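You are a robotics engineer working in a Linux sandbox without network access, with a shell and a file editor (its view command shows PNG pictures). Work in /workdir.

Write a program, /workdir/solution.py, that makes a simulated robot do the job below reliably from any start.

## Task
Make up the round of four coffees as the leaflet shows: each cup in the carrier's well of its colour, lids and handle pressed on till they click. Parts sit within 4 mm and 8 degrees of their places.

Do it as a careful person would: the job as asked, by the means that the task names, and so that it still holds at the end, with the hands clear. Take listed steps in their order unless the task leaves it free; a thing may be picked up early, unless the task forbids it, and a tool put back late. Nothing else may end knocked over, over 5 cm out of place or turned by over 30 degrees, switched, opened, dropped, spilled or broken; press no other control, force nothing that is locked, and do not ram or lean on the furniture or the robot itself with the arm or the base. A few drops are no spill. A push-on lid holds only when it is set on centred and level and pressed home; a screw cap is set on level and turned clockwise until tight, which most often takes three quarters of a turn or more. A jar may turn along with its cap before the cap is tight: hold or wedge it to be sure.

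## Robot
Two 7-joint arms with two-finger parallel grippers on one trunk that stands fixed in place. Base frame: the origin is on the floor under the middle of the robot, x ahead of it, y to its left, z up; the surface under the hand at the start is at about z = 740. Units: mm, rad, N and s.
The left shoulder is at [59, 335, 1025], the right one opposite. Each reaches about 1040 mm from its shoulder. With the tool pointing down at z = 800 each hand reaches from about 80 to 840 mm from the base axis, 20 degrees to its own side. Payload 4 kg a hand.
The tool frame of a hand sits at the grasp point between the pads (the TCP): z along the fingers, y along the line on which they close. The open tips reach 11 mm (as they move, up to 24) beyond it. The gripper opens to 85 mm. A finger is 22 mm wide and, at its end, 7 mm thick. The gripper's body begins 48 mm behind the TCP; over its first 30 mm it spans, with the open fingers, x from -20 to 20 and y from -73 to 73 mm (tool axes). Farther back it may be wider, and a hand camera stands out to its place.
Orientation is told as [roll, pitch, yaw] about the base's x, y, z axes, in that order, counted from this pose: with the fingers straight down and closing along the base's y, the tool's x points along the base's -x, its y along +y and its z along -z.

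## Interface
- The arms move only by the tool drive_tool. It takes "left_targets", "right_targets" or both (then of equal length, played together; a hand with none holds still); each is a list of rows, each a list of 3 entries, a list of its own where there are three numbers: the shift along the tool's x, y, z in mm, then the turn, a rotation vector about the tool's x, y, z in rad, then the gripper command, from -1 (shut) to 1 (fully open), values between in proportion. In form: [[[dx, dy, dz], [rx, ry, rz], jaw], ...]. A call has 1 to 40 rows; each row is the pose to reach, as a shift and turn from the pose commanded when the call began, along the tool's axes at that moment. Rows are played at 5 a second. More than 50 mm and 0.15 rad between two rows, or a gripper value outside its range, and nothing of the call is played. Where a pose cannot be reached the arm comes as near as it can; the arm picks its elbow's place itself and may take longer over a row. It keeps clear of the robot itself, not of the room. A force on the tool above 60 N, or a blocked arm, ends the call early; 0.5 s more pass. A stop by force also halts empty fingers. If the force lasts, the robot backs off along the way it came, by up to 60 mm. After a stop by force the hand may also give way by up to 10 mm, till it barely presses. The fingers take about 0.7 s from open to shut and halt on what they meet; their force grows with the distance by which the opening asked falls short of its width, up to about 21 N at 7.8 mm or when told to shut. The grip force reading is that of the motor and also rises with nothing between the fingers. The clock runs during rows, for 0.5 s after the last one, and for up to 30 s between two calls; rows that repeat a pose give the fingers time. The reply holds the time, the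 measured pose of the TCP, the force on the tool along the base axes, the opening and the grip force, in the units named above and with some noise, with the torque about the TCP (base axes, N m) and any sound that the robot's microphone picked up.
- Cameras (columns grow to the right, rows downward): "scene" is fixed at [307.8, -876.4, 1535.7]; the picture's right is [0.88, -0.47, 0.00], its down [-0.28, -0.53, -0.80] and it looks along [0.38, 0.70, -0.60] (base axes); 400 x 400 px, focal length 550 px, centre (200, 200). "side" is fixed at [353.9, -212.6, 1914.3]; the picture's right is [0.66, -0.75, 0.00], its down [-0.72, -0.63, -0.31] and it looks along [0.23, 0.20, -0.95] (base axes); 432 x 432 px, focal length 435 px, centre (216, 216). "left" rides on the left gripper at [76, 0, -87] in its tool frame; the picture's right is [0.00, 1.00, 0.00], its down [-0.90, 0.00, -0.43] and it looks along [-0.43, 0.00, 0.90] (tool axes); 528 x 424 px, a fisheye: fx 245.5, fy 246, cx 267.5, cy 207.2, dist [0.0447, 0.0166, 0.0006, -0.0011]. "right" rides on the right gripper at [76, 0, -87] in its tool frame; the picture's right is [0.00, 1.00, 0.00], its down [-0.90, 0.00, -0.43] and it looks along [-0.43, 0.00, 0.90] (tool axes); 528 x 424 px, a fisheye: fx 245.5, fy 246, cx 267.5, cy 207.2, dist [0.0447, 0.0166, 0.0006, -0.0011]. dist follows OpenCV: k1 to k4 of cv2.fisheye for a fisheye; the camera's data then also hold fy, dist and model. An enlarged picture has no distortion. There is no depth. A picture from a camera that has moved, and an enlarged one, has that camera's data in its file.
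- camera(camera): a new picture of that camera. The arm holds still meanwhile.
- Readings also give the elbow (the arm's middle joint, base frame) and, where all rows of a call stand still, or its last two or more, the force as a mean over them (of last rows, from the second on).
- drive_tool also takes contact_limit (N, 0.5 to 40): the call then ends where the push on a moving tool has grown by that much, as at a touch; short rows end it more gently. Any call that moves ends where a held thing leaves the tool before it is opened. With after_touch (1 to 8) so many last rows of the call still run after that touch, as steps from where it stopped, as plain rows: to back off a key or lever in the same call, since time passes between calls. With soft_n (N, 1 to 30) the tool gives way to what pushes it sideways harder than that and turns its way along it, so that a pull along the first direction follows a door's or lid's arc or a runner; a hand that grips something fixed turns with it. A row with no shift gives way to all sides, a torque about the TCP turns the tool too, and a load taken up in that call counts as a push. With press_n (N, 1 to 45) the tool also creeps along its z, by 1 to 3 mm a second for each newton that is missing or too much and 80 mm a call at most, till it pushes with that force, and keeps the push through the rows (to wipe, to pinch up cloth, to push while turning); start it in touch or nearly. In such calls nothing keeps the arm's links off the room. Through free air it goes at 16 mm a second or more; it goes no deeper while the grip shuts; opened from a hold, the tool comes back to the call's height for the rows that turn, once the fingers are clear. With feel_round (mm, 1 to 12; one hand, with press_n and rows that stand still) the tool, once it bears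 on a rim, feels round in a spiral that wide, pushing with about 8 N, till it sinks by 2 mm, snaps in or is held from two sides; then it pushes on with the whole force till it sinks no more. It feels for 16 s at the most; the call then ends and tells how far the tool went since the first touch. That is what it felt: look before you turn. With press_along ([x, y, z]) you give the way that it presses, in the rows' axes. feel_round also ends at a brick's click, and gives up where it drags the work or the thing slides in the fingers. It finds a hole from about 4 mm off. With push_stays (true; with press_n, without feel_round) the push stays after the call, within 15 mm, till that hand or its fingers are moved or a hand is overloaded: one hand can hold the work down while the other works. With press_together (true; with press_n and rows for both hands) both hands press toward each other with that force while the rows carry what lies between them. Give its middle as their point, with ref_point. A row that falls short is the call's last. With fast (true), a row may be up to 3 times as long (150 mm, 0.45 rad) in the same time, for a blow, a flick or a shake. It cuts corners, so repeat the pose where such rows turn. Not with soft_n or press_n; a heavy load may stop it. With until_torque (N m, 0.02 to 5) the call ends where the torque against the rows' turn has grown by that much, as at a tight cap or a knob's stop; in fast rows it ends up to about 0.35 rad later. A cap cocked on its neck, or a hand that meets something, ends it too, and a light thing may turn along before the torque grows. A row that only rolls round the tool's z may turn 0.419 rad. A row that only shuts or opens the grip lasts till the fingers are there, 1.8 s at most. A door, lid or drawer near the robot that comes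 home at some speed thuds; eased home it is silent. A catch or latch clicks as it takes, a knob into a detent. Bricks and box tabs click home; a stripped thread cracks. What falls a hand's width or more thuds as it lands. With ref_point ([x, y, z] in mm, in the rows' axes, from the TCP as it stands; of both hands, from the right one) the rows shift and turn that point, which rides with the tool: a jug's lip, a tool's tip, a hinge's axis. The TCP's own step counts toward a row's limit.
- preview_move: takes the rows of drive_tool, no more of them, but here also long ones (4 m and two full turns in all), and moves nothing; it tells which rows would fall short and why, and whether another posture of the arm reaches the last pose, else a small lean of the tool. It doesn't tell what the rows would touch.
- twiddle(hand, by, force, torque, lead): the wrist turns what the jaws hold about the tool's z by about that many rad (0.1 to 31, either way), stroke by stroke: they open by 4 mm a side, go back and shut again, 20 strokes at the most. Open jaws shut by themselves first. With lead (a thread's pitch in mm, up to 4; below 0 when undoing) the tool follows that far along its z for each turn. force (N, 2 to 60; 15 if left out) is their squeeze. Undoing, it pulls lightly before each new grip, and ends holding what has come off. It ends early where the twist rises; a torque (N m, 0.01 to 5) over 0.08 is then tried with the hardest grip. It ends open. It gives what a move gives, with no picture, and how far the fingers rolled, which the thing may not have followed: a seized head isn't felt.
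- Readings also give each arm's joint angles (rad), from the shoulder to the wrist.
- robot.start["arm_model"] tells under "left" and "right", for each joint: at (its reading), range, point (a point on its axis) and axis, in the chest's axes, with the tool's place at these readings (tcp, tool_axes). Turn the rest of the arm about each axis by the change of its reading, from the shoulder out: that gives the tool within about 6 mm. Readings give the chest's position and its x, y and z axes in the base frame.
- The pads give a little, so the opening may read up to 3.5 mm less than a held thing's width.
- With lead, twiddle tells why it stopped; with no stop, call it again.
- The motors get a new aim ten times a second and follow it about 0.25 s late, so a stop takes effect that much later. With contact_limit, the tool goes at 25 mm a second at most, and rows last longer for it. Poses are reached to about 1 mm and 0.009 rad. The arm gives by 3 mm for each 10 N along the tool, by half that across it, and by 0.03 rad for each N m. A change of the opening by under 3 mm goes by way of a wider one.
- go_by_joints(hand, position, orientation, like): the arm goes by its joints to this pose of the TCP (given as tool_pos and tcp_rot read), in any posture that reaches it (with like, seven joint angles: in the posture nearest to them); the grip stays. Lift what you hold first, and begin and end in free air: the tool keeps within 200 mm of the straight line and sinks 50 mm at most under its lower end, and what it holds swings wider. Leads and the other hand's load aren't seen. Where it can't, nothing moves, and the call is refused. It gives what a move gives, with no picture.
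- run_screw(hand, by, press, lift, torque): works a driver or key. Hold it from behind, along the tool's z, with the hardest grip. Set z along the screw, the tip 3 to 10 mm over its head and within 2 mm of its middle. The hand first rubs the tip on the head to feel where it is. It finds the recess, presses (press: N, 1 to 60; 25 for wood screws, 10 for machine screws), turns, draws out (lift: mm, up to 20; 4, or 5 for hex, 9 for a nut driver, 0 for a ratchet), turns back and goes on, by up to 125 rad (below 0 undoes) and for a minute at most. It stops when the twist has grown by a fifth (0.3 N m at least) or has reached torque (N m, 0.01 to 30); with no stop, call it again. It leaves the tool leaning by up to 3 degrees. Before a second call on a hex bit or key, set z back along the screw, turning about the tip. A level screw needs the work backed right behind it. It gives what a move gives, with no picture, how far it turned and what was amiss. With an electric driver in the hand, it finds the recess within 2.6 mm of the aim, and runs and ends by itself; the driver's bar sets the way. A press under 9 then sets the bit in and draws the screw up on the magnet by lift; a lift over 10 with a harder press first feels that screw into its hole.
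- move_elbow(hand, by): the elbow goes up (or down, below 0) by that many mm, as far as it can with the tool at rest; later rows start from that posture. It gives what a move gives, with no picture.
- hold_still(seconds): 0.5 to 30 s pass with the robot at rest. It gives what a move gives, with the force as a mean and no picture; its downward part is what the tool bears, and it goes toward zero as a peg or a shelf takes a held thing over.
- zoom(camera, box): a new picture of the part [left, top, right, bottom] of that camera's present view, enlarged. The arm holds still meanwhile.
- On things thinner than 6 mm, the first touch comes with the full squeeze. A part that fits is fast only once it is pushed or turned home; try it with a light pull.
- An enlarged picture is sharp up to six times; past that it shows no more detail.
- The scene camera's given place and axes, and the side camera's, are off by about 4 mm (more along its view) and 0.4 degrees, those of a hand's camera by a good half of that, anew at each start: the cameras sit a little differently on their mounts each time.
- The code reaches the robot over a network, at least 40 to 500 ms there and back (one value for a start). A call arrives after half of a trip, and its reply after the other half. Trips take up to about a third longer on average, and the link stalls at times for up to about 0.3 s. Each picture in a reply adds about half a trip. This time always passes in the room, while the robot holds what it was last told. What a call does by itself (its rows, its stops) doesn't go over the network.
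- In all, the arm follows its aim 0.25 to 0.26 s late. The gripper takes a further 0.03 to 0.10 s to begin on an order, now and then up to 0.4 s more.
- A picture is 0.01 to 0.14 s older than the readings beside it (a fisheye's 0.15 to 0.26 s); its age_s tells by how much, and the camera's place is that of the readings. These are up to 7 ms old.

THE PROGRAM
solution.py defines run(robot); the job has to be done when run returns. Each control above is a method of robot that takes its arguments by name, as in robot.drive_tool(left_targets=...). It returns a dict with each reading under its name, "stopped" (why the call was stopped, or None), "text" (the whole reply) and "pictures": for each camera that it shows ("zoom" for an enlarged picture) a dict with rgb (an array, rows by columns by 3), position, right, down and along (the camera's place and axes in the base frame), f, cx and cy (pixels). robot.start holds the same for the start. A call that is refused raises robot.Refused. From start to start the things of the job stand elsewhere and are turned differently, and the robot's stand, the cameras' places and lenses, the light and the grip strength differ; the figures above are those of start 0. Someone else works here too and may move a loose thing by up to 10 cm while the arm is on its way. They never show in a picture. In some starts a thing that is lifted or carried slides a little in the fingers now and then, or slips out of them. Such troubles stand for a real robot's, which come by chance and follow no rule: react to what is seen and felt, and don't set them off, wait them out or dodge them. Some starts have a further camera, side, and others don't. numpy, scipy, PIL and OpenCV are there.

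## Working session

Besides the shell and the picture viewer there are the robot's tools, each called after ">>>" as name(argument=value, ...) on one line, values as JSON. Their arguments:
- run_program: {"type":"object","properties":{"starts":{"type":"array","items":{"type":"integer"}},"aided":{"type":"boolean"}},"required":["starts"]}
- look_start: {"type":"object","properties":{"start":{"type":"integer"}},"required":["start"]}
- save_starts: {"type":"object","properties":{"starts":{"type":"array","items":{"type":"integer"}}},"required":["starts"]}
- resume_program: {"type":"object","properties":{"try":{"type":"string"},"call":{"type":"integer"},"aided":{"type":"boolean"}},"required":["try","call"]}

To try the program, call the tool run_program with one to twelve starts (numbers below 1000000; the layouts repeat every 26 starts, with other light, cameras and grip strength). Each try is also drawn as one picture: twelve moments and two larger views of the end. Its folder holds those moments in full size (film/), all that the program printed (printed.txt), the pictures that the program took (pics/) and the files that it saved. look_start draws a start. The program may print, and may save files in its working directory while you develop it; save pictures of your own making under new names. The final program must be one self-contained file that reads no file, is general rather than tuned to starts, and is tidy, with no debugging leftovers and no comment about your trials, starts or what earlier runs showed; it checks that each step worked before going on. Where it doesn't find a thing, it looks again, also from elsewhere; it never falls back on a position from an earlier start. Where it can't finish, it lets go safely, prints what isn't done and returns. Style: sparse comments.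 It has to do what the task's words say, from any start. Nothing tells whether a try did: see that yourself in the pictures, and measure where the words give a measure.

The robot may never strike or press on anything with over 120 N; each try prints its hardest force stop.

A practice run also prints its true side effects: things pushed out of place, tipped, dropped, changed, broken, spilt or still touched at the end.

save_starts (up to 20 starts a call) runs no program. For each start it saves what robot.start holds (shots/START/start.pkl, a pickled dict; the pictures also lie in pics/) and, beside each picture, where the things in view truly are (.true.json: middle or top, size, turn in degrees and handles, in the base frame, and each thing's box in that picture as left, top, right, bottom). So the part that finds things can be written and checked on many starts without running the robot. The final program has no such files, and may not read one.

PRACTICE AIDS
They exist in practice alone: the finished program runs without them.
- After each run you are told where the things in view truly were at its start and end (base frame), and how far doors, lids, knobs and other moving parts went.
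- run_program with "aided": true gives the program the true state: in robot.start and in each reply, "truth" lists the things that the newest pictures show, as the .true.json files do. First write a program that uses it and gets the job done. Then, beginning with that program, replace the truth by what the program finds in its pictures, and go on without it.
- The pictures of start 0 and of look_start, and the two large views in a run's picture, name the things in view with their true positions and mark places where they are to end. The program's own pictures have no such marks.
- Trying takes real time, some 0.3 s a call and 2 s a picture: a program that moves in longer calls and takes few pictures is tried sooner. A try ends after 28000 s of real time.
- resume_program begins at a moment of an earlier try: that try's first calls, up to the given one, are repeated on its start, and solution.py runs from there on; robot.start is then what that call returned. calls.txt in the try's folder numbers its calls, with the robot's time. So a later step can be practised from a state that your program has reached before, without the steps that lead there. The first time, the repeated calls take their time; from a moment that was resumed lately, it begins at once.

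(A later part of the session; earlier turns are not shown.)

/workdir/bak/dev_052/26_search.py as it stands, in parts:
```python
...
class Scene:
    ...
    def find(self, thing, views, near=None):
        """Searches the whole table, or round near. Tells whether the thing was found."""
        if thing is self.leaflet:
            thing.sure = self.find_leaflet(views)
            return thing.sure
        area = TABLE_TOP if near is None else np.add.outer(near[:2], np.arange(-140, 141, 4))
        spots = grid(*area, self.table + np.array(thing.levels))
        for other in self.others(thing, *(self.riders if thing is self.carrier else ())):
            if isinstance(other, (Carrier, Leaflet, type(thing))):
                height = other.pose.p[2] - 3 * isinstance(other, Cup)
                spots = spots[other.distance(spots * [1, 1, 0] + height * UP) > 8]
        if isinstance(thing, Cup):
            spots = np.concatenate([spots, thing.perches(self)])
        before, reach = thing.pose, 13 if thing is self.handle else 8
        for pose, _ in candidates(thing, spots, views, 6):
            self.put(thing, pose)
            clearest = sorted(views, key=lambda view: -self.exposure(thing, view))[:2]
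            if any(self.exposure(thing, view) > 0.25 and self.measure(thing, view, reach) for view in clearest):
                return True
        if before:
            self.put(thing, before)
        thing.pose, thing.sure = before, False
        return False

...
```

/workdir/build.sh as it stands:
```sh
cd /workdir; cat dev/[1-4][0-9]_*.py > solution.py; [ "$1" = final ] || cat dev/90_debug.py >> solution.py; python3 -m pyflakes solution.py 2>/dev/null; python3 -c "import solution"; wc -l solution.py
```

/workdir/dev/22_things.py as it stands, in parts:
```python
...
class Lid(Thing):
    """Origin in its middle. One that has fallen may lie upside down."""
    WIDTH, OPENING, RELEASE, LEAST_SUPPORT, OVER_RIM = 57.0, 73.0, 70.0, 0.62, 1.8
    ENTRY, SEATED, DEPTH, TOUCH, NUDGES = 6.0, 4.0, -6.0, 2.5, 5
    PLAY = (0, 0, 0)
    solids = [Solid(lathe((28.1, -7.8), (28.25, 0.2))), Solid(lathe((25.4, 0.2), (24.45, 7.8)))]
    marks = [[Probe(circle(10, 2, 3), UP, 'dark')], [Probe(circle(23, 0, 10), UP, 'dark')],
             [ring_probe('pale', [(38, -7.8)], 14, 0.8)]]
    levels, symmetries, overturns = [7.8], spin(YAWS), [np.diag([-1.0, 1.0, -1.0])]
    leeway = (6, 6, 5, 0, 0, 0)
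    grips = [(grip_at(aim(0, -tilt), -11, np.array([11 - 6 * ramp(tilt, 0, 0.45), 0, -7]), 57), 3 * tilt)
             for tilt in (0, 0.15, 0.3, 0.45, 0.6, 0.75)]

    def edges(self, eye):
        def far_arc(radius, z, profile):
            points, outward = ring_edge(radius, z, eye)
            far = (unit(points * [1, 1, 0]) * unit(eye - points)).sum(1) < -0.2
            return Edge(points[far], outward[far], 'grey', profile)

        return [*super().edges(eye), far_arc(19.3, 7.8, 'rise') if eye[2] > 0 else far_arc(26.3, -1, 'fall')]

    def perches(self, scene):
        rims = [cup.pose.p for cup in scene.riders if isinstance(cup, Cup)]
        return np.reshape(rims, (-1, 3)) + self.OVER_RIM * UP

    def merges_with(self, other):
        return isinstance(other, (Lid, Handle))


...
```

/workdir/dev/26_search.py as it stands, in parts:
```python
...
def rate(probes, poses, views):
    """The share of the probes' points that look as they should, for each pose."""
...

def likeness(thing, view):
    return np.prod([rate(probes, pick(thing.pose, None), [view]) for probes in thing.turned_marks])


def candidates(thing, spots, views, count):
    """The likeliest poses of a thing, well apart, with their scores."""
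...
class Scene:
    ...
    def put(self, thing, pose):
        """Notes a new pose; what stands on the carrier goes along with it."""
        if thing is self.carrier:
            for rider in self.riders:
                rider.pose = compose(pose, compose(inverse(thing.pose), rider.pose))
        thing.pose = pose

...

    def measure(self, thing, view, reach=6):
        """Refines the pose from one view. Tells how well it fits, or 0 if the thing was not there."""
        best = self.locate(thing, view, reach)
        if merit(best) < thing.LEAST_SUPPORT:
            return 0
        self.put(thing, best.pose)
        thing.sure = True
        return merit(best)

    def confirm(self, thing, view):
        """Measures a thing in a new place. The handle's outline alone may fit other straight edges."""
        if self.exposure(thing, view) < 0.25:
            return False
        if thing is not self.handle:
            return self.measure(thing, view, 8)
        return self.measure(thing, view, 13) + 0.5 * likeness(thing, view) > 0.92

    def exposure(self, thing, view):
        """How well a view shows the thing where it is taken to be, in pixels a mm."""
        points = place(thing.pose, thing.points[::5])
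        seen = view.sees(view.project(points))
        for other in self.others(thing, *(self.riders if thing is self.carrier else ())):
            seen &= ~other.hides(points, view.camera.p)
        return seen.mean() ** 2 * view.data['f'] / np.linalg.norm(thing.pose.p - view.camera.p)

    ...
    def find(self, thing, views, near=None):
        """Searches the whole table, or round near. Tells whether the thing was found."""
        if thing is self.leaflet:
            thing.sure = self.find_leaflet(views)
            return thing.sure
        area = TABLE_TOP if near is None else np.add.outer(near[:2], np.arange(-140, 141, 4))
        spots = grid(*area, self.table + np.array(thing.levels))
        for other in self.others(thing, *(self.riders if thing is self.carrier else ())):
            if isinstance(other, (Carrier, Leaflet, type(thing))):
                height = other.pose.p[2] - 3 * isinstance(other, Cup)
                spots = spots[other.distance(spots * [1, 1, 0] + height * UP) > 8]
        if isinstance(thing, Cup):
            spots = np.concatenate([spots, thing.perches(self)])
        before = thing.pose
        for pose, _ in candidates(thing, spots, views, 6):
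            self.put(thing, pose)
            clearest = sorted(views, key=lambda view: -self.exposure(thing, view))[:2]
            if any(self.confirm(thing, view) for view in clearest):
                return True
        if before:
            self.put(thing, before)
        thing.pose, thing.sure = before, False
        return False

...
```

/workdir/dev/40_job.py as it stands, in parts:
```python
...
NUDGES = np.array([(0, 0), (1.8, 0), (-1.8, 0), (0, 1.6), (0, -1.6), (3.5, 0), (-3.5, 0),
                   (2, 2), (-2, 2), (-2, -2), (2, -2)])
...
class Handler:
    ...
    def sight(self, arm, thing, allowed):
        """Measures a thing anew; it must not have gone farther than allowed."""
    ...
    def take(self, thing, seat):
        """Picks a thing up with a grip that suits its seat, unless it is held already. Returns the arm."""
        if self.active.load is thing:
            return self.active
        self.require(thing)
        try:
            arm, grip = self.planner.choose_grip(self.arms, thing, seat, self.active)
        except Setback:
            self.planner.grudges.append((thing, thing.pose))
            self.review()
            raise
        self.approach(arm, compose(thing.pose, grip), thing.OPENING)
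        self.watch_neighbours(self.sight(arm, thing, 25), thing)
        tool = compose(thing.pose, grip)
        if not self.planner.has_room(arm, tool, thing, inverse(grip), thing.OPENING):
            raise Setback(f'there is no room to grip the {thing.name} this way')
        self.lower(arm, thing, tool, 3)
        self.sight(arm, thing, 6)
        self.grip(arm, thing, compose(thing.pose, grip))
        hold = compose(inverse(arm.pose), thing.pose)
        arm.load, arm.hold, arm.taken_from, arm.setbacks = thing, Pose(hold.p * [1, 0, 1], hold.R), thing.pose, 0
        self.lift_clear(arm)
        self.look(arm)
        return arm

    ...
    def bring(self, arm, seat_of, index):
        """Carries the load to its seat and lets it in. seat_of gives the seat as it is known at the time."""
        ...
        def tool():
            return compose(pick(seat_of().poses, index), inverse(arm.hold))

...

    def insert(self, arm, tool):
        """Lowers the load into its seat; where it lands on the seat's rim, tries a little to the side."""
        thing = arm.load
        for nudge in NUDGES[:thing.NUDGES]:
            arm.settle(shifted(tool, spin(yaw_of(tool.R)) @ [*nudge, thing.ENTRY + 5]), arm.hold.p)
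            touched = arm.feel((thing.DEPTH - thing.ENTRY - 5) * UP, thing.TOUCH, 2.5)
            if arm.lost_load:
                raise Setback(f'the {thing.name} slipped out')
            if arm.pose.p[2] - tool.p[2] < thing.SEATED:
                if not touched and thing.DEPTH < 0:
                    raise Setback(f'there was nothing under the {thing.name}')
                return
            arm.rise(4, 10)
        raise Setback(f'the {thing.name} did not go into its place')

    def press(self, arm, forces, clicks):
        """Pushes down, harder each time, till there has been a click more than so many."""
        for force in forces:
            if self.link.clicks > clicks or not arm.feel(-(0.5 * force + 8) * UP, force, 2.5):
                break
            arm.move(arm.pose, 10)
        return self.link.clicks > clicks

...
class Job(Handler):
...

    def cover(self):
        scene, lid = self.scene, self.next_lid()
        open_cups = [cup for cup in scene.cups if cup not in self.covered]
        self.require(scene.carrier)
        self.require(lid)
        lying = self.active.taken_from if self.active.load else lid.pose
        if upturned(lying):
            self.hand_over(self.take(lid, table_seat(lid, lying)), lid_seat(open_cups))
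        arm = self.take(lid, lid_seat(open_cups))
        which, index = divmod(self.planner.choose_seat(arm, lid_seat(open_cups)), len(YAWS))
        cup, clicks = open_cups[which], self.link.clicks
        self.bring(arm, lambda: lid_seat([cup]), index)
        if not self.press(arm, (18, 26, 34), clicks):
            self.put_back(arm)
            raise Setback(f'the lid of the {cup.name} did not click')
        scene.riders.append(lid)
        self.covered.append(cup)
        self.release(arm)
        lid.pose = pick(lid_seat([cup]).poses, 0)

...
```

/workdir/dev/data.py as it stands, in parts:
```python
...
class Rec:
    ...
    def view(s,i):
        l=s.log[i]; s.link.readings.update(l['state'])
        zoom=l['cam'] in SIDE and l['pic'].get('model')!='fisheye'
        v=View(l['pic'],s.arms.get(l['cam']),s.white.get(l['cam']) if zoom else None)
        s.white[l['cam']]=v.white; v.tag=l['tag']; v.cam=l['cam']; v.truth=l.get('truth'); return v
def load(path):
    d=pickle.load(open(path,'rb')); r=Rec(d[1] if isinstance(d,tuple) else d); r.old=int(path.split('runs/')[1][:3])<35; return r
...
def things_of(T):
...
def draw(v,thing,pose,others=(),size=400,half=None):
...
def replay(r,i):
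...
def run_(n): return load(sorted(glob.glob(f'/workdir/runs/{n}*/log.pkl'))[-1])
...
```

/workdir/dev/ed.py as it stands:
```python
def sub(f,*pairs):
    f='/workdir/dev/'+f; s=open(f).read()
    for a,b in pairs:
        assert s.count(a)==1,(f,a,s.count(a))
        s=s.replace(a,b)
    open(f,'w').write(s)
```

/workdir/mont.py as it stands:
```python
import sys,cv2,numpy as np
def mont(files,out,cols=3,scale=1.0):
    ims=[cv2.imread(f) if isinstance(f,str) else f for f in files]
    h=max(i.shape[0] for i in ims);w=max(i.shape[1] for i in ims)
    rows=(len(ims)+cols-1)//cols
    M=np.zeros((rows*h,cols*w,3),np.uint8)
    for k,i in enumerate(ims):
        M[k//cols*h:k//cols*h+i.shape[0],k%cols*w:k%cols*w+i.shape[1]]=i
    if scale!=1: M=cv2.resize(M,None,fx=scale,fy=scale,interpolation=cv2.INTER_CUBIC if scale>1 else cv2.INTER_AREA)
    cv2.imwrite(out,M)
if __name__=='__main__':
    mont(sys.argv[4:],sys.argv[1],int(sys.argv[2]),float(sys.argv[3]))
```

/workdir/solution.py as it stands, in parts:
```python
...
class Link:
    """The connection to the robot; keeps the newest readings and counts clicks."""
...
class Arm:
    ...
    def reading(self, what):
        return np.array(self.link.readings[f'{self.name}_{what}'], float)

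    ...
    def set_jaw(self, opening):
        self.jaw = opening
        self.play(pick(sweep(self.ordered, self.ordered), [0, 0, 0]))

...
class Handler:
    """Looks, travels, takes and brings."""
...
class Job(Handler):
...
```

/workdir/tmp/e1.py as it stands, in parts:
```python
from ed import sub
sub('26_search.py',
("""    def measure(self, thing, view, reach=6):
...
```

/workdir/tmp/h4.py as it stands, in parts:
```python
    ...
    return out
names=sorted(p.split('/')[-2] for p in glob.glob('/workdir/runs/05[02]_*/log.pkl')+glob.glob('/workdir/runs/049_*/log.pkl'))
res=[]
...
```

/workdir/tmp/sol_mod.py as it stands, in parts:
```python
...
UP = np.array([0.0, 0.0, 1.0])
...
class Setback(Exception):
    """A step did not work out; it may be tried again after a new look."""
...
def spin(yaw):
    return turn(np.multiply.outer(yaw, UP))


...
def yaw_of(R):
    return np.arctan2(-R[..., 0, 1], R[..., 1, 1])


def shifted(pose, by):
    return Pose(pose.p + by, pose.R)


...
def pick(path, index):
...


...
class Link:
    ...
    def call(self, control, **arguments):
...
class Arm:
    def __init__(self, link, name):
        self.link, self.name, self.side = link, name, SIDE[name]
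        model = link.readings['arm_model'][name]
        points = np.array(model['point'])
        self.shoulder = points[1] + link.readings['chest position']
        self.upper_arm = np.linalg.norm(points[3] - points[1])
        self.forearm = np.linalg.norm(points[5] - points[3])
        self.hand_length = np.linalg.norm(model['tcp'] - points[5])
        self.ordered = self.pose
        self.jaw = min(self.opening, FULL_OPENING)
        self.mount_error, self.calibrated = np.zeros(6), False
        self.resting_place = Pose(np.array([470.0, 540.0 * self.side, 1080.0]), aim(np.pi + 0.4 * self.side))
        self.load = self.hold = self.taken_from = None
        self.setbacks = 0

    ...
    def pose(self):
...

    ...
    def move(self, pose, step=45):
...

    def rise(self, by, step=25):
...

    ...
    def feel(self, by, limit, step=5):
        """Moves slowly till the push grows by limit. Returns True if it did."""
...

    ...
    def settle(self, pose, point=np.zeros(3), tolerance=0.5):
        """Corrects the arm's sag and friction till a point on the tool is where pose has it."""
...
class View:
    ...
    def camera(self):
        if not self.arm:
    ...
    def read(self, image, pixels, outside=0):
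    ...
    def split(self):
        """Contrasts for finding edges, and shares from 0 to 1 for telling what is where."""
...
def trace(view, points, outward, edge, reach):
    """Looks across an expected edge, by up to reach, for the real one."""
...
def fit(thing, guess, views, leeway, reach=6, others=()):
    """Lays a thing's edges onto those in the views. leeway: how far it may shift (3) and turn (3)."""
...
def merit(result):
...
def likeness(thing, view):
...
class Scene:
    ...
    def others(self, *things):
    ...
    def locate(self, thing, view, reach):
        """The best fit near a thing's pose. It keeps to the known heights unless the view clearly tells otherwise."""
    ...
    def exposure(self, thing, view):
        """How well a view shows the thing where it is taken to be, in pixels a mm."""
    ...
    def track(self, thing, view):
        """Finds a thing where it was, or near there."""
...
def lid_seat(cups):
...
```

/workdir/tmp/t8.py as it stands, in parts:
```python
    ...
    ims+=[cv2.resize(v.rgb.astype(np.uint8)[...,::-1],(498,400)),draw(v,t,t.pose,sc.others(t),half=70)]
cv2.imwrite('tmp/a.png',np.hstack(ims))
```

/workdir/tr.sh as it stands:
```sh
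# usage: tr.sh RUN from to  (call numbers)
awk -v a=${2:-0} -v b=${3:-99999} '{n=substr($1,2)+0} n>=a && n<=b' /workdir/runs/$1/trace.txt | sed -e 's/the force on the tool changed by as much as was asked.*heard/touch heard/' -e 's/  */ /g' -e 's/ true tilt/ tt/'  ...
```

```bash
cd /workdir && export PYTHONPATH=dev:tmp:$PYTHONPATH OMP_NUM_THREADS=1 OPENBLAS_NUM_THREADS=1 && grep tuned runs/054_start76/trace.txt | cut -c1-150; cat > tmp/h5.py <<'EOF'
from data import *
r=run_('054_start76'); ims=[]
for i in (58,62):
    sc,a,v=replay(r,i); h=sc.handle; o=sc.others(h); print(h.pose.p,sc.table)
    f=fit(h,h.pose,[v],h.leeway,6,o); print('free',f.pose.p,f.support,f.count)
    b=sc.locate(h,v,6); print('best',b.pose.p,b.support, v.camera.p)
    ims+=[draw(v,h,p,o,420) for p in (h.pose,f.pose,b.pose)]
cv2.imwrite('tmp/a.png',np.vstack([np.hstack(ims[:3]),np.hstack(ims[3:])]))
r=run_('054_start51'); i=int(os.popen('grep "pic " runs/054_start51/trace.txt | grep "^.292 "').read().split()[3]); sc,a,v=replay(r,i); print(sc.track(sc.handle,v),sc.handle.pose.p,likeness(sc.handle,v))
EOF
python3 tmp/h5.py
```

```text
[30 52s]   tuned sup 0.81 left (-3.0 -0.5 4.7) (0.0032 0.0085 0.0001) table (740.0) carrier (629.7 -18.4 755.5) tilt 0.0 yaw 78.5 ERR (-0.3 0.6 -1.5) 
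[44 74s]   tuned sup 0.86 right (-1.1 -4.5 -0.8) (-0.0097 0.0015 -0.0040) table (740.0) carrier (630.0 -17.9 755.5) tilt 0.0 yaw 78.7 ERR (-0.0 1.1 -1
[ 566.85 -203.18  748.01] 740.0139649837367
free [ 566.34 -202.51  745.39] 0.8314194306315921 113
best [ 564.71 -209.35  748.01] 0.8314194306315921 [ 523.08 -392.87  800.58]
[ 566.91 -203.33  748.01] 740.0139649837367
free [ 566.32 -202.73  745.67] 0.7835005193750804 112
best [ 564.94 -206.63  748.01] 0.7835005193750804 [ 523.3  -393.81  801.88]
True [624.21  -3.25 748.  ] 0.7582959257777849
```

View /workdir/tmp/a.png

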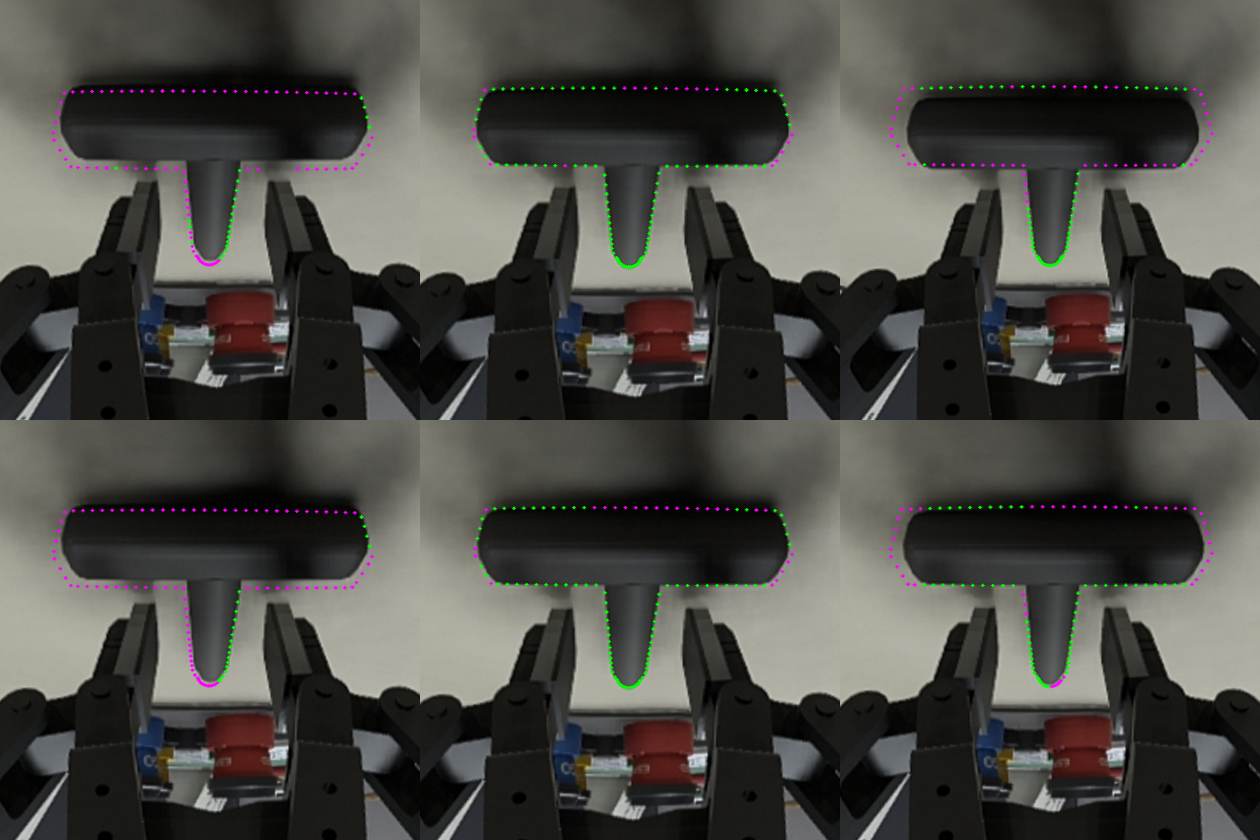

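```bash
cd /workdir && export PYTHONPATH=dev:tmp:$PYTHONPATH OMP_NUM_THREADS=1 OPENBLAS_NUM_THREADS=1 && cat > tmp/h6.py <<'EOF'
from data import *
rows=[]
for p in sorted(glob.glob('/workdir/runs/05[0234]_*/log.pkl')+glob.glob('/workdir/runs/049_*/log.pkl')):
    r=load(p)
    for i in range(9,len(r.log)):
        l=r.log[i]
        if any(x[1] is not None for x in l['arms'].values()) or 10 in l['riders'] or not l['truth']: continue
        T=[t for t in things_of(l['truth']) if isinstance(t,Handle)]
        if not T or np.linalg.norm(T[0].pose.p-l['poses'][-1][0])>10 or np.linalg.norm(T[0].pose.p-l['pic']['position'])>290: continue
        sc,a,v=replay(r,i); h=sc.handle
        if sc.exposure(h,v)<.6: continue
        f=fit(h,h.pose,[v],h.leeway,6,sc.others(h)); b=sc.locate(h,v,6); ray=f.pose.p-v.camera.p
        c=lambda P:(P.p+77*P.R[:,2])[:2]; e=lambda P:np.linalg.norm(c(P)-c(T[0].pose))
        rows.append((-ray[2]/np.linalg.norm(ray),e(f.pose),e(b.pose),merit(f),merit(b),likeness(h,v)))
R=np.array(rows)
for lo,hi in ((0,.35),(.35,.5),(.5,.65),(.65,1)):
    k=(R[:,0]>=lo)&(R[:,0]<hi)
    if k.any(): print(lo,hi,k.sum(),'free',np.quantile(R[k,1],[.5,.9,1]),'level',np.quantile(R[k,2],[.5,.9,1]),'merit',np.quantile(R[k,4],[0,.1,.5]))
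print(R[R[:,4]<.66])
EOF
time python3 tmp/h6.py
```

```text
0 0.35 47 free [2.06 2.64 4.58] level [1.14 2.55 6.58] merit [0.75 0.83 0.91]
0.35 0.5 2 free [8.45 9.68 9.99] level [4.08 4.16 4.18] merit [0.76 0.76 0.76]
0.5 0.65 55 free [ 1.77  2.37 12.56] level [0.95 1.6  7.63] merit [0.55 0.6  0.85]
0.65 1 85 free [0.86 1.83 3.48] level [1.11 2.23 6.11] merit [0.51 0.6  0.75]
[[ 0.72  0.68  1.45  0.6   0.6   0.93]
 [ 0.64  1.49  1.04  0.55  0.55  0.81]
 [ 0.76  0.36  1.32  0.65  0.65  0.93]
 [ 0.55  1.27  1.55  0.58  0.59  0.92]
 [ 0.68  1.43  0.49  0.65  0.65  0.93]
 [ 0.88  0.05  1.28  0.6   0.6   0.88]
 [ 0.68  1.61  1.15  0.64  0.64  0.92]
 [ 0.76  1.64  1.18  0.64  0.64  0.84]
 [ 0.7   1.45  1.02  0.64  0.64  0.91]
 [ 0.75  0.36  0.98  0.61  0.61  0.93]
 [ 0.66  1.5   0.94  0.66  0.66  0.89]
 [ 0.8   0.62  3.26  0.62  0.62  0.82]
 [ 0.69  1.35  1.05  0.58  0.58  0.93]
 [ 0.7   2.19  2.41  0.6   0.6   0.81]
 [ 0.76  3.48  6.11  0.59  0.59  0.9 ]
 [ 0.85  0.86  2.17  0.64  0.64  0.71]
 [ 0.75  1.11  0.87  0.65  0.65  0.92]
 [ 0.74  0.49  0.51  0.62  0.62  0.93]
 [ 0.55  1.06  0.84  0.55  0.57  0.77]
 [ 0.79  2.06  1.37  0.64  0.64  0.93]
 [ 0.59 12.56  7.63  0.61  0.61  0.49]
 [ 0.68  2.21  2.26  0.49  0.51  0.92]
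 [ 0.73  0.29  0.68  0.64  0.64  0.93]
 [ 0.52  0.7   1.    0.55  0.55  0.64]
 [ 0.67  1.09  0.9   0.65  0.65  0.86]
 [ 0.74  0.61  1.1   0.59  0.59  0.68]
 [ 0.76  0.65  1.9   0.65  0.65  0.83]
 [ 0.68  0.99  1.97  0.59  0.59  0.93]
 [ 0.74  0.57  0.6   0.62  0.62  0.93]
 [ 0.66  1.82  0.84  0.64  0.64  0.86]
 [ 0.73  1.84  1.99  0.61  0.61  0.91]
 [ 0.51  1.62  2.08  0.56  0.56  0.65]
 [ 0.72  0.42  1.7   0.62  0.63  0.83]
 [ 0.69  1.61  2.69  0.62  0.62  0.83]
 [ 0.74  0.36  0.69  0.6   0.6   0.83]
 [ 0.69  1.36  0.78  0.53  0.53  0.92]
 [ 0.74  0.53  0.42  0.61  0.61  0.93]
 [ 0.54  0.66  0.35  0.57  0.57  0.74]]
real	0m50.140s
user	0m47.920s
sys	0m1.341s
```

```bash
cd /workdir && export PYTHONPATH=dev:tmp:$PYTHONPATH OMP_NUM_THREADS=1 OPENBLAS_NUM_THREADS=1 && python3 - <<'EOF'
from ed import sub
s=open('dev/26_search.py').read()
a,b=s.index('    def measure(self'),s.index('    def exposure(')
s=s[:a]+'''    def measure(self, thing, view, reach=6, new_place=False):
        """Refines the pose from one view. Tells whether the thing was there."""
        best = self.locate(thing, view, reach)
        there = merit(best) >= thing.LEAST_SUPPORT
        if thing is self.handle:
            # Its outline is faint beside its shadow and also fits other straight edges, so its shades count too.
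            likeness = np.prod([rate(probes, pick(best.pose, None), [view]) for probes in thing.turned_marks])
            alike = best.count > 70 and best.support + 0.5 * likeness > 0.92
            there = there and alike if new_place else there or alike
        if there:
            self.put(thing, best.pose)
            thing.sure = True
        return there

'''+s[b:]
open('dev/26_search.py','w').write(s)
sub('26_search.py',
('''def likeness(thing, view):
    return np.prod([rate(probes, pick(thing.pose, None), [view]) for probes in thing.turned_marks])


''',''),
('''        before = thing.pose
''','''        before, reach = thing.pose, 13 if thing is self.handle else 8
'''),
('''            if any(self.confirm(thing, view) for view in clearest):
''','''            if any(self.exposure(thing, view) > 0.25 and self.measure(thing, view, reach, True) for view in clearest):
'''))
s=open('dev/40_job.py').read()
a,b=s.index('    def insert(self'),s.index('    def press(')
s=s[:a]+'''    def try_seat(self, arm, tool, nudge):
        """Lowers the load a little to the side of the tool pose. Tells how high over that pose it stops."""
        thing = arm.load
        arm.settle(shifted(tool, spin(yaw_of(tool.R)) @ [*nudge, thing.ENTRY + 5]), arm.hold.p)
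        touched = arm.feel((thing.DEPTH - thing.ENTRY - 5) * UP, thing.TOUCH, 2.5)
        if arm.lost_load:
            raise Setback(f'the {thing.name} slipped out')
        if not touched and thing.DEPTH < 0:
            raise Setback(f'there was nothing under the {thing.name}')
        return arm.pose.p[2] - tool.p[2]

    def insert(self, arm, tool):
        """Lowers the load into its seat; where it stops high, seeks the spot nearby where it sinks deepest."""
        thing, heights = arm.load, []
        for nudge in NUDGES[:thing.NUDGES]:
            heights.append(self.try_seat(arm, tool, nudge))
            if heights[-1] < thing.SEATED:
                return
            arm.rise(4, 10)
        highest = thing.SEATED + 1.5
        if min(heights) > highest or self.try_seat(arm, tool, NUDGES[np.argmin(heights)]) > highest:
            raise Setback(f'the {thing.name} did not go into its place')

'''+s[b:]
open('dev/40_job.py','w').write(s)
sub('40_job.py',
('self.sight(arm, thing, 6)','self.sight(arm, thing, 8)'),
('''        cup, clicks = open_cups[which], self.link.clicks
        self.bring(arm, lambda: lid_seat([cup]), index)
        if not self.press(arm, (18, 26, 34), clicks):
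''','''        cup, clicks = open_cups[which], self.link.clicks
        self.bring(arm, lambda: lid_seat([cup]), index)
        if not self.press_lid(arm, clicks):
'''),
('''    def cover(self):''','''    def press_lid(self, arm, clicks):
        """A lid may click only as the push eases; the cup then hangs on it and is set down again."""
        if self.press(arm, (18, 26, 34), clicks):
            return True
        arm.move(shifted(arm.pose, 16 * UP), 3)
        self.link.call('hold_still', seconds=1)
        if self.link.clicks > clicks:
            arm.feel(-22 * UP, 8, 2.5)
        return self.link.clicks > clicks

    def cover(self):'''))
sub('22_things.py',('= 6.0, 4.0, -6.0, 2.5, 5','= 6.0, 2.7, -6.0, 2.5, 5'))
EOF
cat > tmp/h3.py <<'EOF'
from data import *
r=run_('052_start24'); sc,a,v=replay(r,47); print(sc.track(sc.handle,v),sc.handle.pose.p,sc.handle.sure)
r=run_('054_start51'); i=int(os.popen('grep "pic " runs/054_start51/trace.txt | grep "^.292 "').read().split()[3]); sc,a,v=replay(r,i); print(sc.find(sc.handle,[v],sc.handle.pose.p),sc.handle.pose.p); print(sc.track(sc.handle,v),sc.handle.pose.p)
EOF
python3 tmp/h3.py; W=170 sh tr.sh 054_start50 214 262 | grep -v "measure\|seated"; sed -n 287,299p runs/054_start50/calls.txt | cut -c1-200
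```

```text
True [ 567.83 -203.13  748.03] True
False [ 505.92 -115.08  748.  ]
True [ 506.14 -115.37  748.  ]
[214 297s] pic 41 right
[214 297s] hold sup 0.73/0 (-0.2 -0.0 13.2) open 57.8 lid (593.5 35.9 817.4) tilt 0.1 ERR (1.5 -0.1 -0.6) tt 0 yaw -154.0
[214 297s] stayed True
[220 303s]  row 5 (right hand): touch  (594.2 34.8 818.6) F (-0.5 -0.2 1.1) open 57.8
[220 303s] inserted (-1.1 0.2 3.1)
[221 305s]  row 7 (right hand): touch heard: snap (595.6 35.2 817.5) F (-0.5 -1.1 2.0) open 57.8
[222 306s] pressed True (595.2 35.1 817.3) F (0.9 0.3 1.7)
[223 308s] jaw 70.0 -> 70.4 grip 0.0 (594.9 34.9 816.9) F (-0.2 0.5 0.4)
[223 308s] == cover cpu 41
[226 312s] at right (690 -314 850) yaw (-135) tilt (0) j (-0.2 1.0 -0.7 1.0 0.6 1.3 0.4)
[228 314s] pic 42 right
[232 321s] pic 43 right
[236 325s] jaw 0 -> 57.0 grip 32.4 (692.5 -313.9 761.3) F (1.1 -0.1 2.8)
[239 330s] pic 44 right
[239 330s] hold sup 1.00/70 (-1.4 0.2 14.4) open 57.0 lid (691.6 -314.5 842.7) tilt 0.1 ERR (1.6 1.5 -1.3)!! tt 0 yaw -5.0
[241 333s] at right (644 -122 857) yaw (-112) tilt (0) j (0.0 1.0 -0.7 1.0 0.6 1.3 0.5)
[243 334s] pic 45 right
[243 334s] hold sup 1.00/60 (-1.4 0.3 14.3) open 57.0 lid (643.6 -123.5 843.0) tilt 0.1 ERR (0.6 1.5 -1.0) tt 0 yaw 17.0
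[245 336s] at right (665 -71 857) yaw (-112) tilt (0) j (0.2 1.1 -0.7 0.8 0.6 1.4 0.5)
[249 340s] pic 46 right
[249 340s] hold sup 0.94/70 (-0.9 0.4 14.0) open 57.0 lid (665.1 -72.0 817.6) tilt 0.1 ERR (1.1 2.0 -0.4)!! tt 0 yaw 17.0
[249 340s] stayed True
[255 347s]  row 6 (right hand): touch  (665.2 -71.6 817.7) F (-0.7 0.8 0.9) open 57.0
[255 347s] inserted (0.4 -0.1 1.4)
[256 349s]  row 7 (right hand): touch heard: snap (665.3 -71.3 816.5) F (-0.2 1.2 1.4) open 57.0
[257 350s] pressed True (665.3 -71.7 816.2) F (1.2 2.4 1.2)
[258 351s] jaw 70.0 -> 70.0 grip 0.0 (664.5 -72.2 816.1) F (0.6 -0.7 0.1)
[258 351s] == cover cpu 44
[261 358s] at right (718 -219 850) yaw (112) tilt (0) j (0.1 1.1 -0.3 0.8 0.3 1.3 -1.5)
287 390.9 s drive_tool
288 391.9 s drive_tool
289 392.9 s drive_tool
290 393.7 s drive_tool
291 394.4 s drive_tool
292 395.2 s drive_tool
293 396.0 s drive_tool
294 397.6 s drive_tool
295 399.6 s drive_tool
296 400.6 s drive_tool
297 403.0 s drive_tool
298 405.9 s drive_tool
299 406.0 s preview_move
```

```bash
cd /workdir && sh build.sh final && python3 - <<'EOF'
import pickle,numpy as np
AM=pickle.load(open('shots/0/start.pkl','rb'))['arm_model']
import json
am=json.loads(json.dumps(AM,default=lambda o:np.asarray(o).tolist()))
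open('solution.py','a').write(f'''

def run(robot):
    robot.start.setdefault('arm_model', {am!r})
    job = Job(robot); arm = job.active = job.arms[1]; arm.jaw = 0
    arm.ordered = shifted(arm.pose, -6 * UP)
    c = Link.call
    def call(s, control, **a):
        r = c(s, control, **a); print(control, r.get('stopped'), r.get('heard'), arm.pose.p, arm.reading('ft_force')); return r
    Link.call = call
    job.press = lambda *a: False
    print(job.press_lid(arm, 0))
    arm.set_jaw(70); arm.rise(60)
''')
EOF
```

```text
1625 solution.py
```

>>> resume_program(try="054_start50", call=297, aided=true)

```text
start 50: the program ran to its end; ended at 411 s after 4 calls; force stops 0; side effects: none; picture: runs/055_start50/film.png
truly, at the start (base frame, mm): cup carrier middle [630.0, -19.0, 757.0], turned 78.0 degrees; red espresso cup middle [446.0, -68.0, 767.0], turned 171.0 degrees; green espresso cup middle [617.0, 217.0, 785.0], turned -120.0 degrees; blue espresso cup middle [705.0, 218.0, 785.0], turned -177.0 degrees; yellow espresso cup middle [459.0, 38.0, 767.0], turned -141.0 degrees; espresso lid middle [718.0, -219.0, 748.0], turned 120.0 degrees; espresso lid middle [674.0, -459.0, 748.0], turned 160.0 degrees; espresso lid middle [438.0, -195.0, 748.0], turned -104.0 degrees; espresso lid middle [690.0, -315.0, 748.0], turned -6.0 degrees; carrier handle middle [553.0, -262.0, 748.0], turned -13.0 degrees
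truly, at the end (base frame, mm): cup carrier middle [630.0, -19.0, 757.0], turned 78.0 degrees; red espresso cup middle [574.0, -55.0, 775.0], turned 158.0 degrees; green espresso cup middle [595.0, 36.0, 777.0], turned -147.0 degrees; blue espresso cup middle [665.0, -74.0, 775.0], turned 162.0 degrees; yellow espresso cup middle [684.0, 17.0, 777.0], turned -129.0 degrees; espresso lid middle [571.0, -50.0, 806.0], turned 140.0 degrees; espresso lid middle [595.0, 35.0, 805.0], turned -155.0 degrees; espresso lid middle [438.0, -195.0, 748.0], turned -104.0 degrees; espresso lid middle [665.0, -75.0, 803.0], turned 17.0 degrees; carrier handle middle [553.0, -262.0, 748.0], turned -13.0 degrees; leaflet middle [908.0, -101.0, 873.0], turned -88.0 degrees
drive_tool None None [572.8 -52.9 818.2] [ 0.6  0.1 -0.4]
hold_still None None [572.8 -53.  817.9] [ 0.1 -0.7  0.2]
False
drive_tool None None [572.8 -52.9 818. ] [-0.4  0.  -0.5]
drive_tool None None [571.8 -52.4 877.4] [-0.7  0.5  0. ]
```

```bash
cd /workdir && sed -i 's/arm.ordered = shifted(arm.pose, -6 \* UP)/arm.ordered = shifted(arm.pose, -13 * UP)/' solution.py && python3 - <<'EOF'
s=open('solution.py').read()
s=s.replace("    arm.set_jaw(70); arm.rise(60)\n","    if not job.link.clicks:\n        for k in range(4): arm.rise(8, 4)\n    else:\n        arm.set_jaw(70); arm.rise(60)\n")
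open('solution.py','w').write(s)
EOF
```

```text
(no output)
```

>>> resume_program(try="054_start50", call=297, aided=true)

```text
start 50: the program ran to its end; ended at 414 s after 6 calls; force stops 0; side effects: round lid0 is still touched; picture: runs/056_start50/film.png
truly, at the start (base frame, mm): cup carrier middle [630.0, -19.0, 757.0], turned 78.0 degrees; red espresso cup middle [446.0, -68.0, 767.0], turned 171.0 degrees; green espresso cup middle [617.0, 217.0, 785.0], turned -120.0 degrees; blue espresso cup middle [705.0, 218.0, 785.0], turned -177.0 degrees; yellow espresso cup middle [459.0, 38.0, 767.0], turned -141.0 degrees; espresso lid middle [718.0, -219.0, 748.0], turned 120.0 degrees; espresso lid middle [674.0, -459.0, 748.0], turned 160.0 degrees; espresso lid middle [438.0, -195.0, 748.0], turned -104.0 degrees; espresso lid middle [690.0, -315.0, 748.0], turned -6.0 degrees; carrier handle middle [553.0, -262.0, 748.0], turned -13.0 degrees
truly, at the end (base frame, mm): cup carrier middle [630.0, -19.0, 757.0], turned 78.0 degrees; red espresso cup middle [574.0, -55.0, 775.0], turned 157.0 degrees; green espresso cup middle [595.0, 36.0, 777.0], turned -147.0 degrees; blue espresso cup middle [665.0, -74.0, 775.0], turned 162.0 degrees; yellow espresso cup middle [684.0, 17.0, 777.0], turned -129.0 degrees; espresso lid middle [570.0, -49.0, 853.0], turned 141.0 degrees; espresso lid middle [595.0, 35.0, 805.0], turned -155.0 degrees; espresso lid middle [438.0, -195.0, 748.0], turned -104.0 degrees; espresso lid middle [665.0, -75.0, 803.0], turned 17.0 degrees; carrier handle middle [553.0, -262.0, 748.0], turned -13.0 degrees; leaflet middle [908.0, -101.0, 873.0], turned -88.0 degrees
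drive_tool None None [572.9 -52.8 824.6] [ 0.6  0.1 -0.5]
hold_still None None [572.8 -52.8 824.4] [ 0.1 -0.7  0.2]
False
drive_tool None None [572.4 -52.9 831.9] [-0.4  0.  -0.5]
drive_tool None None [573.  -52.5 840.3] [-0.5 -0.1 -0.8]
drive_tool None None [572.6 -52.1 848.3] [ 0.3  0.5 -0.7]
drive_tool None None [572.5 -52.  856.4] [0.  0.2 0.5]
```

```bash
cd /workdir && python3 - <<'EOF'
s=open('solution.py').read()
s=s.replace("    print(job.press_lid(arm, 0))\n","    import time; time.sleep(1.2)\n    print(job.press_lid(arm, 0))\n")
open('solution.py','w').write(s)
EOF
```

```text
(no output)
```

>>> resume_program(try="054_start50", call=297, aided=true)

```text
start 50: the program ran to its end; ended at 415 s after 6 calls; force stops 0; side effects: round lid0 is still touched; picture: runs/057_start50/film.png
truly, at the start (base frame, mm): cup carrier middle [630.0, -19.0, 757.0], turned 78.0 degrees; red espresso cup middle [446.0, -68.0, 767.0], turned 171.0 degrees; green espresso cup middle [617.0, 217.0, 785.0], turned -120.0 degrees; blue espresso cup middle [705.0, 218.0, 785.0], turned -177.0 degrees; yellow espresso cup middle [459.0, 38.0, 767.0], turned -141.0 degrees; espresso lid middle [718.0, -219.0, 748.0], turned 120.0 degrees; espresso lid middle [674.0, -459.0, 748.0], turned 160.0 degrees; espresso lid middle [438.0, -195.0, 748.0], turned -104.0 degrees; espresso lid middle [690.0, -315.0, 748.0], turned -6.0 degrees; carrier handle middle [553.0, -262.0, 748.0], turned -13.0 degrees
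truly, at the end (base frame, mm): cup carrier middle [630.0, -19.0, 757.0], turned 78.0 degrees; red espresso cup middle [574.0, -55.0, 775.0], turned 158.0 degrees; green espresso cup middle [595.0, 36.0, 777.0], turned -147.0 degrees; blue espresso cup middle [665.0, -74.0, 775.0], turned 162.0 degrees; yellow espresso cup middle [684.0, 17.0, 777.0], turned -129.0 degrees; espresso lid middle [570.0, -50.0, 854.0], turned 141.0 degrees; espresso lid middle [595.0, 35.0, 805.0], turned -155.0 degrees; espresso lid middle [438.0, -195.0, 748.0], turned -104.0 degrees; espresso lid middle [665.0, -75.0, 803.0], turned 17.0 degrees; carrier handle middle [553.0, -262.0, 748.0], turned -13.0 degrees; leaflet middle [908.0, -101.0, 873.0], turned -88.0 degrees
drive_tool None None [573.  -53.3 824.5] [ 0.6  0.1 -0.5]
hold_still None None [572.9 -53.3 824.2] [ 0.1 -0.7  0.2]
False
drive_tool None None [572.8 -52.2 831.7] [-0.4  0.  -0.5]
drive_tool None None [572.8 -52.1 840.1] [-0.5 -0.1 -0.8]
drive_tool None None [572.5 -52.7 848.1] [ 0.3  0.5 -0.7]
drive_tool None None [572.5 -52.5 856.4] [0.  0.2 0.5]
```

```bash
cd /workdir && sh build.sh && cat >> solution.py <<'EOF'

_pr = Handler.press
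def _press(self, arm, forces, clicks):
    done = _pr(self, arm, forces, clicks)
    return done and not isinstance(arm.load, Lid)
Handler.press = _press
EOF
```

```text
1705 solution.py
```

>>> run_program(starts=[50,51], aided=true)

```text
start 50: the program ran to its end; ended at 559 s after 411 calls; force stops 0; side effects: none; picture: runs/058_start50/film.png
truly, at the start (base frame, mm): cup carrier middle [630.0, -19.0, 757.0], turned 78.0 degrees; red espresso cup middle [446.0, -68.0, 767.0], turned 171.0 degrees; green espresso cup middle [617.0, 217.0, 785.0], turned -120.0 degrees; blue espresso cup middle [705.0, 218.0, 785.0], turned -177.0 degrees; yellow espresso cup middle [459.0, 38.0, 767.0], turned -141.0 degrees; espresso lid middle [718.0, -219.0, 748.0], turned 120.0 degrees; espresso lid middle [674.0, -459.0, 748.0], turned 160.0 degrees; espresso lid middle [438.0, -195.0, 748.0], turned -104.0 degrees; espresso lid middle [690.0, -315.0, 748.0], turned -6.0 degrees; carrier handle middle [553.0, -262.0, 748.0], turned -13.0 degrees
truly, at the end (base frame, mm): cup carrier middle [629.0, -17.0, 757.0], turned 79.0 degrees; red espresso cup middle [573.0, -53.0, 775.0], turned 159.0 degrees; green espresso cup middle [591.0, 37.0, 777.0], turned -142.0 degrees; blue espresso cup middle [664.0, -72.0, 775.0], turned 162.0 degrees; yellow espresso cup middle [682.0, 19.0, 777.0], turned -128.0 degrees; espresso lid middle [573.0, -54.0, 803.0], turned 143.0 degrees; espresso lid middle [591.0, 36.0, 805.0], turned -154.0 degrees; espresso lid middle [682.0, 19.0, 805.0], turned -82.0 degrees; espresso lid middle [664.0, -73.0, 803.0], turned 18.0 degrees; carrier handle middle [628.0, -18.0, 812.0], turned 79.0 degrees
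The round is made up.

start 51: the program ran to its end; ended at 571 s after 427 calls; force stops 0; side effects: none; picture: runs/058_start51/film.png
truly, at the start (base frame, mm): cup carrier middle [683.0, 79.0, 755.0], turned -87.0 degrees; red espresso cup middle [651.0, 240.0, 785.0], turned -13.0 degrees; green espresso cup middle [625.0, 370.0, 785.0], turned -166.0 degrees; blue espresso cup middle [510.0, 138.0, 767.0], turned -162.0 degrees; yellow espresso cup middle [535.0, 316.0, 767.0], turned -163.0 degrees; espresso lid middle [685.0, -102.0, 748.0], turned 104.0 degrees; espresso lid middle [697.0, -188.0, 748.0], turned -77.0 degrees; espresso lid middle [795.0, -157.0, 748.0], turned 83.0 degrees; espresso lid middle [825.0, -298.0, 748.0], turned -54.0 degrees; carrier handle middle [531.0, -170.0, 748.0], turned 24.0 degrees
truly, at the end (base frame, mm): cup carrier middle [683.0, 79.0, 755.0], turned -87.0 degrees; red espresso cup middle [726.0, 129.0, 774.0], turned -21.0 degrees; green espresso cup middle [731.0, 35.0, 774.0], turned 178.0 degrees; blue espresso cup middle [635.0, 123.0, 774.0], turned -160.0 degrees; yellow espresso cup middle [639.0, 29.0, 774.0], turned 175.0 degrees; espresso lid middle [726.0, 129.0, 803.0], turned 124.0 degrees; espresso lid middle [731.0, 35.0, 803.0], turned -100.0 degrees; espresso lid middle [639.0, 29.0, 803.0], turned 106.0 degrees; espresso lid middle [635.0, 123.0, 803.0], turned -20.0 degrees; carrier handle middle [683.0, 79.0, 811.0], turned 93.0 degrees; ring burr middle [575.0, -775.0, 751.0], turned -90.0 degrees
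The round is made up.
```

```bash
cd /workdir && W=130 sh tr.sh 058_start50 190 345 | grep "touch\|inserted\|pressed\|jaw 7\|snap"; W=130 sh tr.sh 058_start51 190 365 | grep "touch\|inserted\|pressed\|jaw 7\|snap"; sh build.sh
```

```text
[214 291s]  row 6 (right hand): touch  (594.5 35.0 818.8) F (-0.3 -0.3 0.6) open 58.2
[221 298s]  row 6 (right hand): touch  (592.8 35.4 819.0) F (-0.4 -0.5 -0.3) open 58.2
[228 305s]  row 5 (right hand): touch  (595.5 35.5 818.9) F (-0.2 0.3 -0.1) open 58.2
[232 309s]  row 6 (right hand): touch  (594.0 34.2 818.9) F (0.1 0.0 1.4) open 58.2
[235 312s]  row 4 (right hand): touch  (594.2 36.2 823.3) F (-0.9 -0.1 0.8) open 58.2
[239 317s]  row 5 (right hand): touch  (593.9 35.6 819.0) F (0.4 -0.8 0.6) open 58.2
[239 317s] inserted (-0.0 0.3 3.0)
[240 319s]  row 7 (right hand): touch heard: snap (593.8 36.0 817.7) F (-0.3 0.6 0.9) open 58.2
[241 320s] pressed True (593.8 36.0 817.7) F (0.4 -0.8 1.2)
[244 326s]  row 9 (right hand): touch  (593.7 35.8 817.7) F (-0.5 0.2 0.3) open 58.2
[245 328s] jaw 70.0 -> 70.4 grip 0.0 (592.6 35.2 818.0) F (0.7 -0.5 -0.8)
[271 362s]  row 7 (right hand): touch  (664.7 -72.1 817.9) F (-0.1 0.1 1.6) open 57.2
[271 362s] inserted (0.3 1.3 0.6)
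[272 364s]  row 7 (right hand): touch heard: snap (664.8 -72.2 816.8) F (0.6 -0.9 1.7) open 57.2
[273 365s] pressed True (664.8 -72.5 816.8) F (0.1 -0.3 2.0)
[276 371s]  row 9 (right hand): touch  (664.4 -73.1 816.7) F (0.0 0.5 0.4) open 57.2
[277 373s] jaw 70.0 -> 69.9 grip 0.1 (664.4 -73.1 816.8) F (0.0 0.2 -0.2)
[307 409s]  row 7 (right hand): touch  (573.6 -54.2 816.8) F (-0.1 -0.8 1.0) open 57.4
[307 409s] inserted (-0.2 0.9 1.2)
[308 411s]  row 7 (right hand): touch heard: snap (573.0 -54.2 815.5) F (-0.3 -0.1 0.2) open 57.4
[309 412s] pressed True (572.8 -54.3 815.4) F (1.2 1.1 1.9)
[312 418s]  row 9 (right hand): touch  (572.5 -54.7 815.4) F (0.6 0.4 0.5) open 57.4
[313 419s] jaw 70.0 -> 70.2 grip 0.0 (572.5 -54.6 815.4) F (-0.7 -0.2 -0.1)
[214 288s]  row 7 (right hand): touch  (632.2 119.2 819.7) F (-0.4 0.1 0.2) open 56.8
[214 288s] inserted (-1.1 0.6 1.0)
[215 290s]  stopped: None heard: snap (634.2 121.0 818.1) F (-1.6 -3.2 17.3) open 56.8
[215 290s] pressed True (634.2 121.0 818.1) F (-1.6 -3.2 17.3)
[219 299s] jaw 70.0 -> 70.7 grip 0.0 (633.9 121.1 818.5) F (-0.2 0.0 0.3)
[250 338s]  row 6 (right hand): touch  (638.1 29.2 818.1) F (1.5 -0.7 0.0) open 57.1
[250 338s] inserted (0.4 0.1 1.2)
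[251 340s]  row 7 (right hand): touch heard: snap (638.8 30.1 817.3) F (-1.3 -0.6 1.9) open 57.1
[252 341s] pressed True (637.9 29.4 816.9) F (1.3 0.7 1.9)
[256 349s] jaw 70.0 -> 70.1 grip 0.1 (637.2 29.2 817.0) F (-0.6 0.1 -0.1)
[287 388s]  row 6 (right hand): touch  (730.3 33.7 818.8) F (0.2 0.9 0.1) open 56.7
[287 388s] inserted (0.4 0.5 1.2)
[288 391s]  row 7 (right hand): touch heard: snap (731.7 34.3 817.5) F (-0.6 -0.7 1.6) open 56.7
[289 392s] pressed True (731.0 34.2 817.5) F (-0.1 0.0 2.4)
[292 398s]  row 9 (right hand): touch  (730.4 34.0 817.7) F (-0.2 0.2 1.3) open 56.7
[293 399s] jaw 70.0 -> 70.7 grip 0.0 (730.2 34.0 817.5) F (0.3 -0.8 -0.1)
[329 445s]  row 6 (left hand): touch  (724.9 130.3 818.1) F (0.7 -1.1 0.5) open 56.6
[336 451s]  row 4 (left hand): touch  (723.9 132.3 823.2) F (-0.2 0.3 1.5) open 56.6
[343 458s]  row 6 (left hand): touch  (726.7 128.6 817.9) F (-0.2 0.1 1.6) open 56.6
[350 465s]  row 5 (left hand): touch  (723.7 129.7 822.3) F (-0.2 -0.6 0.1) open 56.6
[357 471s]  row 4 (left hand): touch  (726.2 130.2 822.4) F (-0.3 -0.3 -0.4) open 56.6
[361 476s]  row 6 (left hand): touch  (725.6 128.8 817.7) F (0.3 0.4 0.4) open 56.6
[361 476s] inserted (1.1 -1.7 2.5)
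[362 478s]  row 7 (left hand): touch heard: snap (726.7 128.5 816.3) F (0.0 -0.4 2.1) open 56.6
[363 479s] pressed True (725.9 128.5 816.2) F (0.4 -1.7 2.3)
1705 solution.py
```

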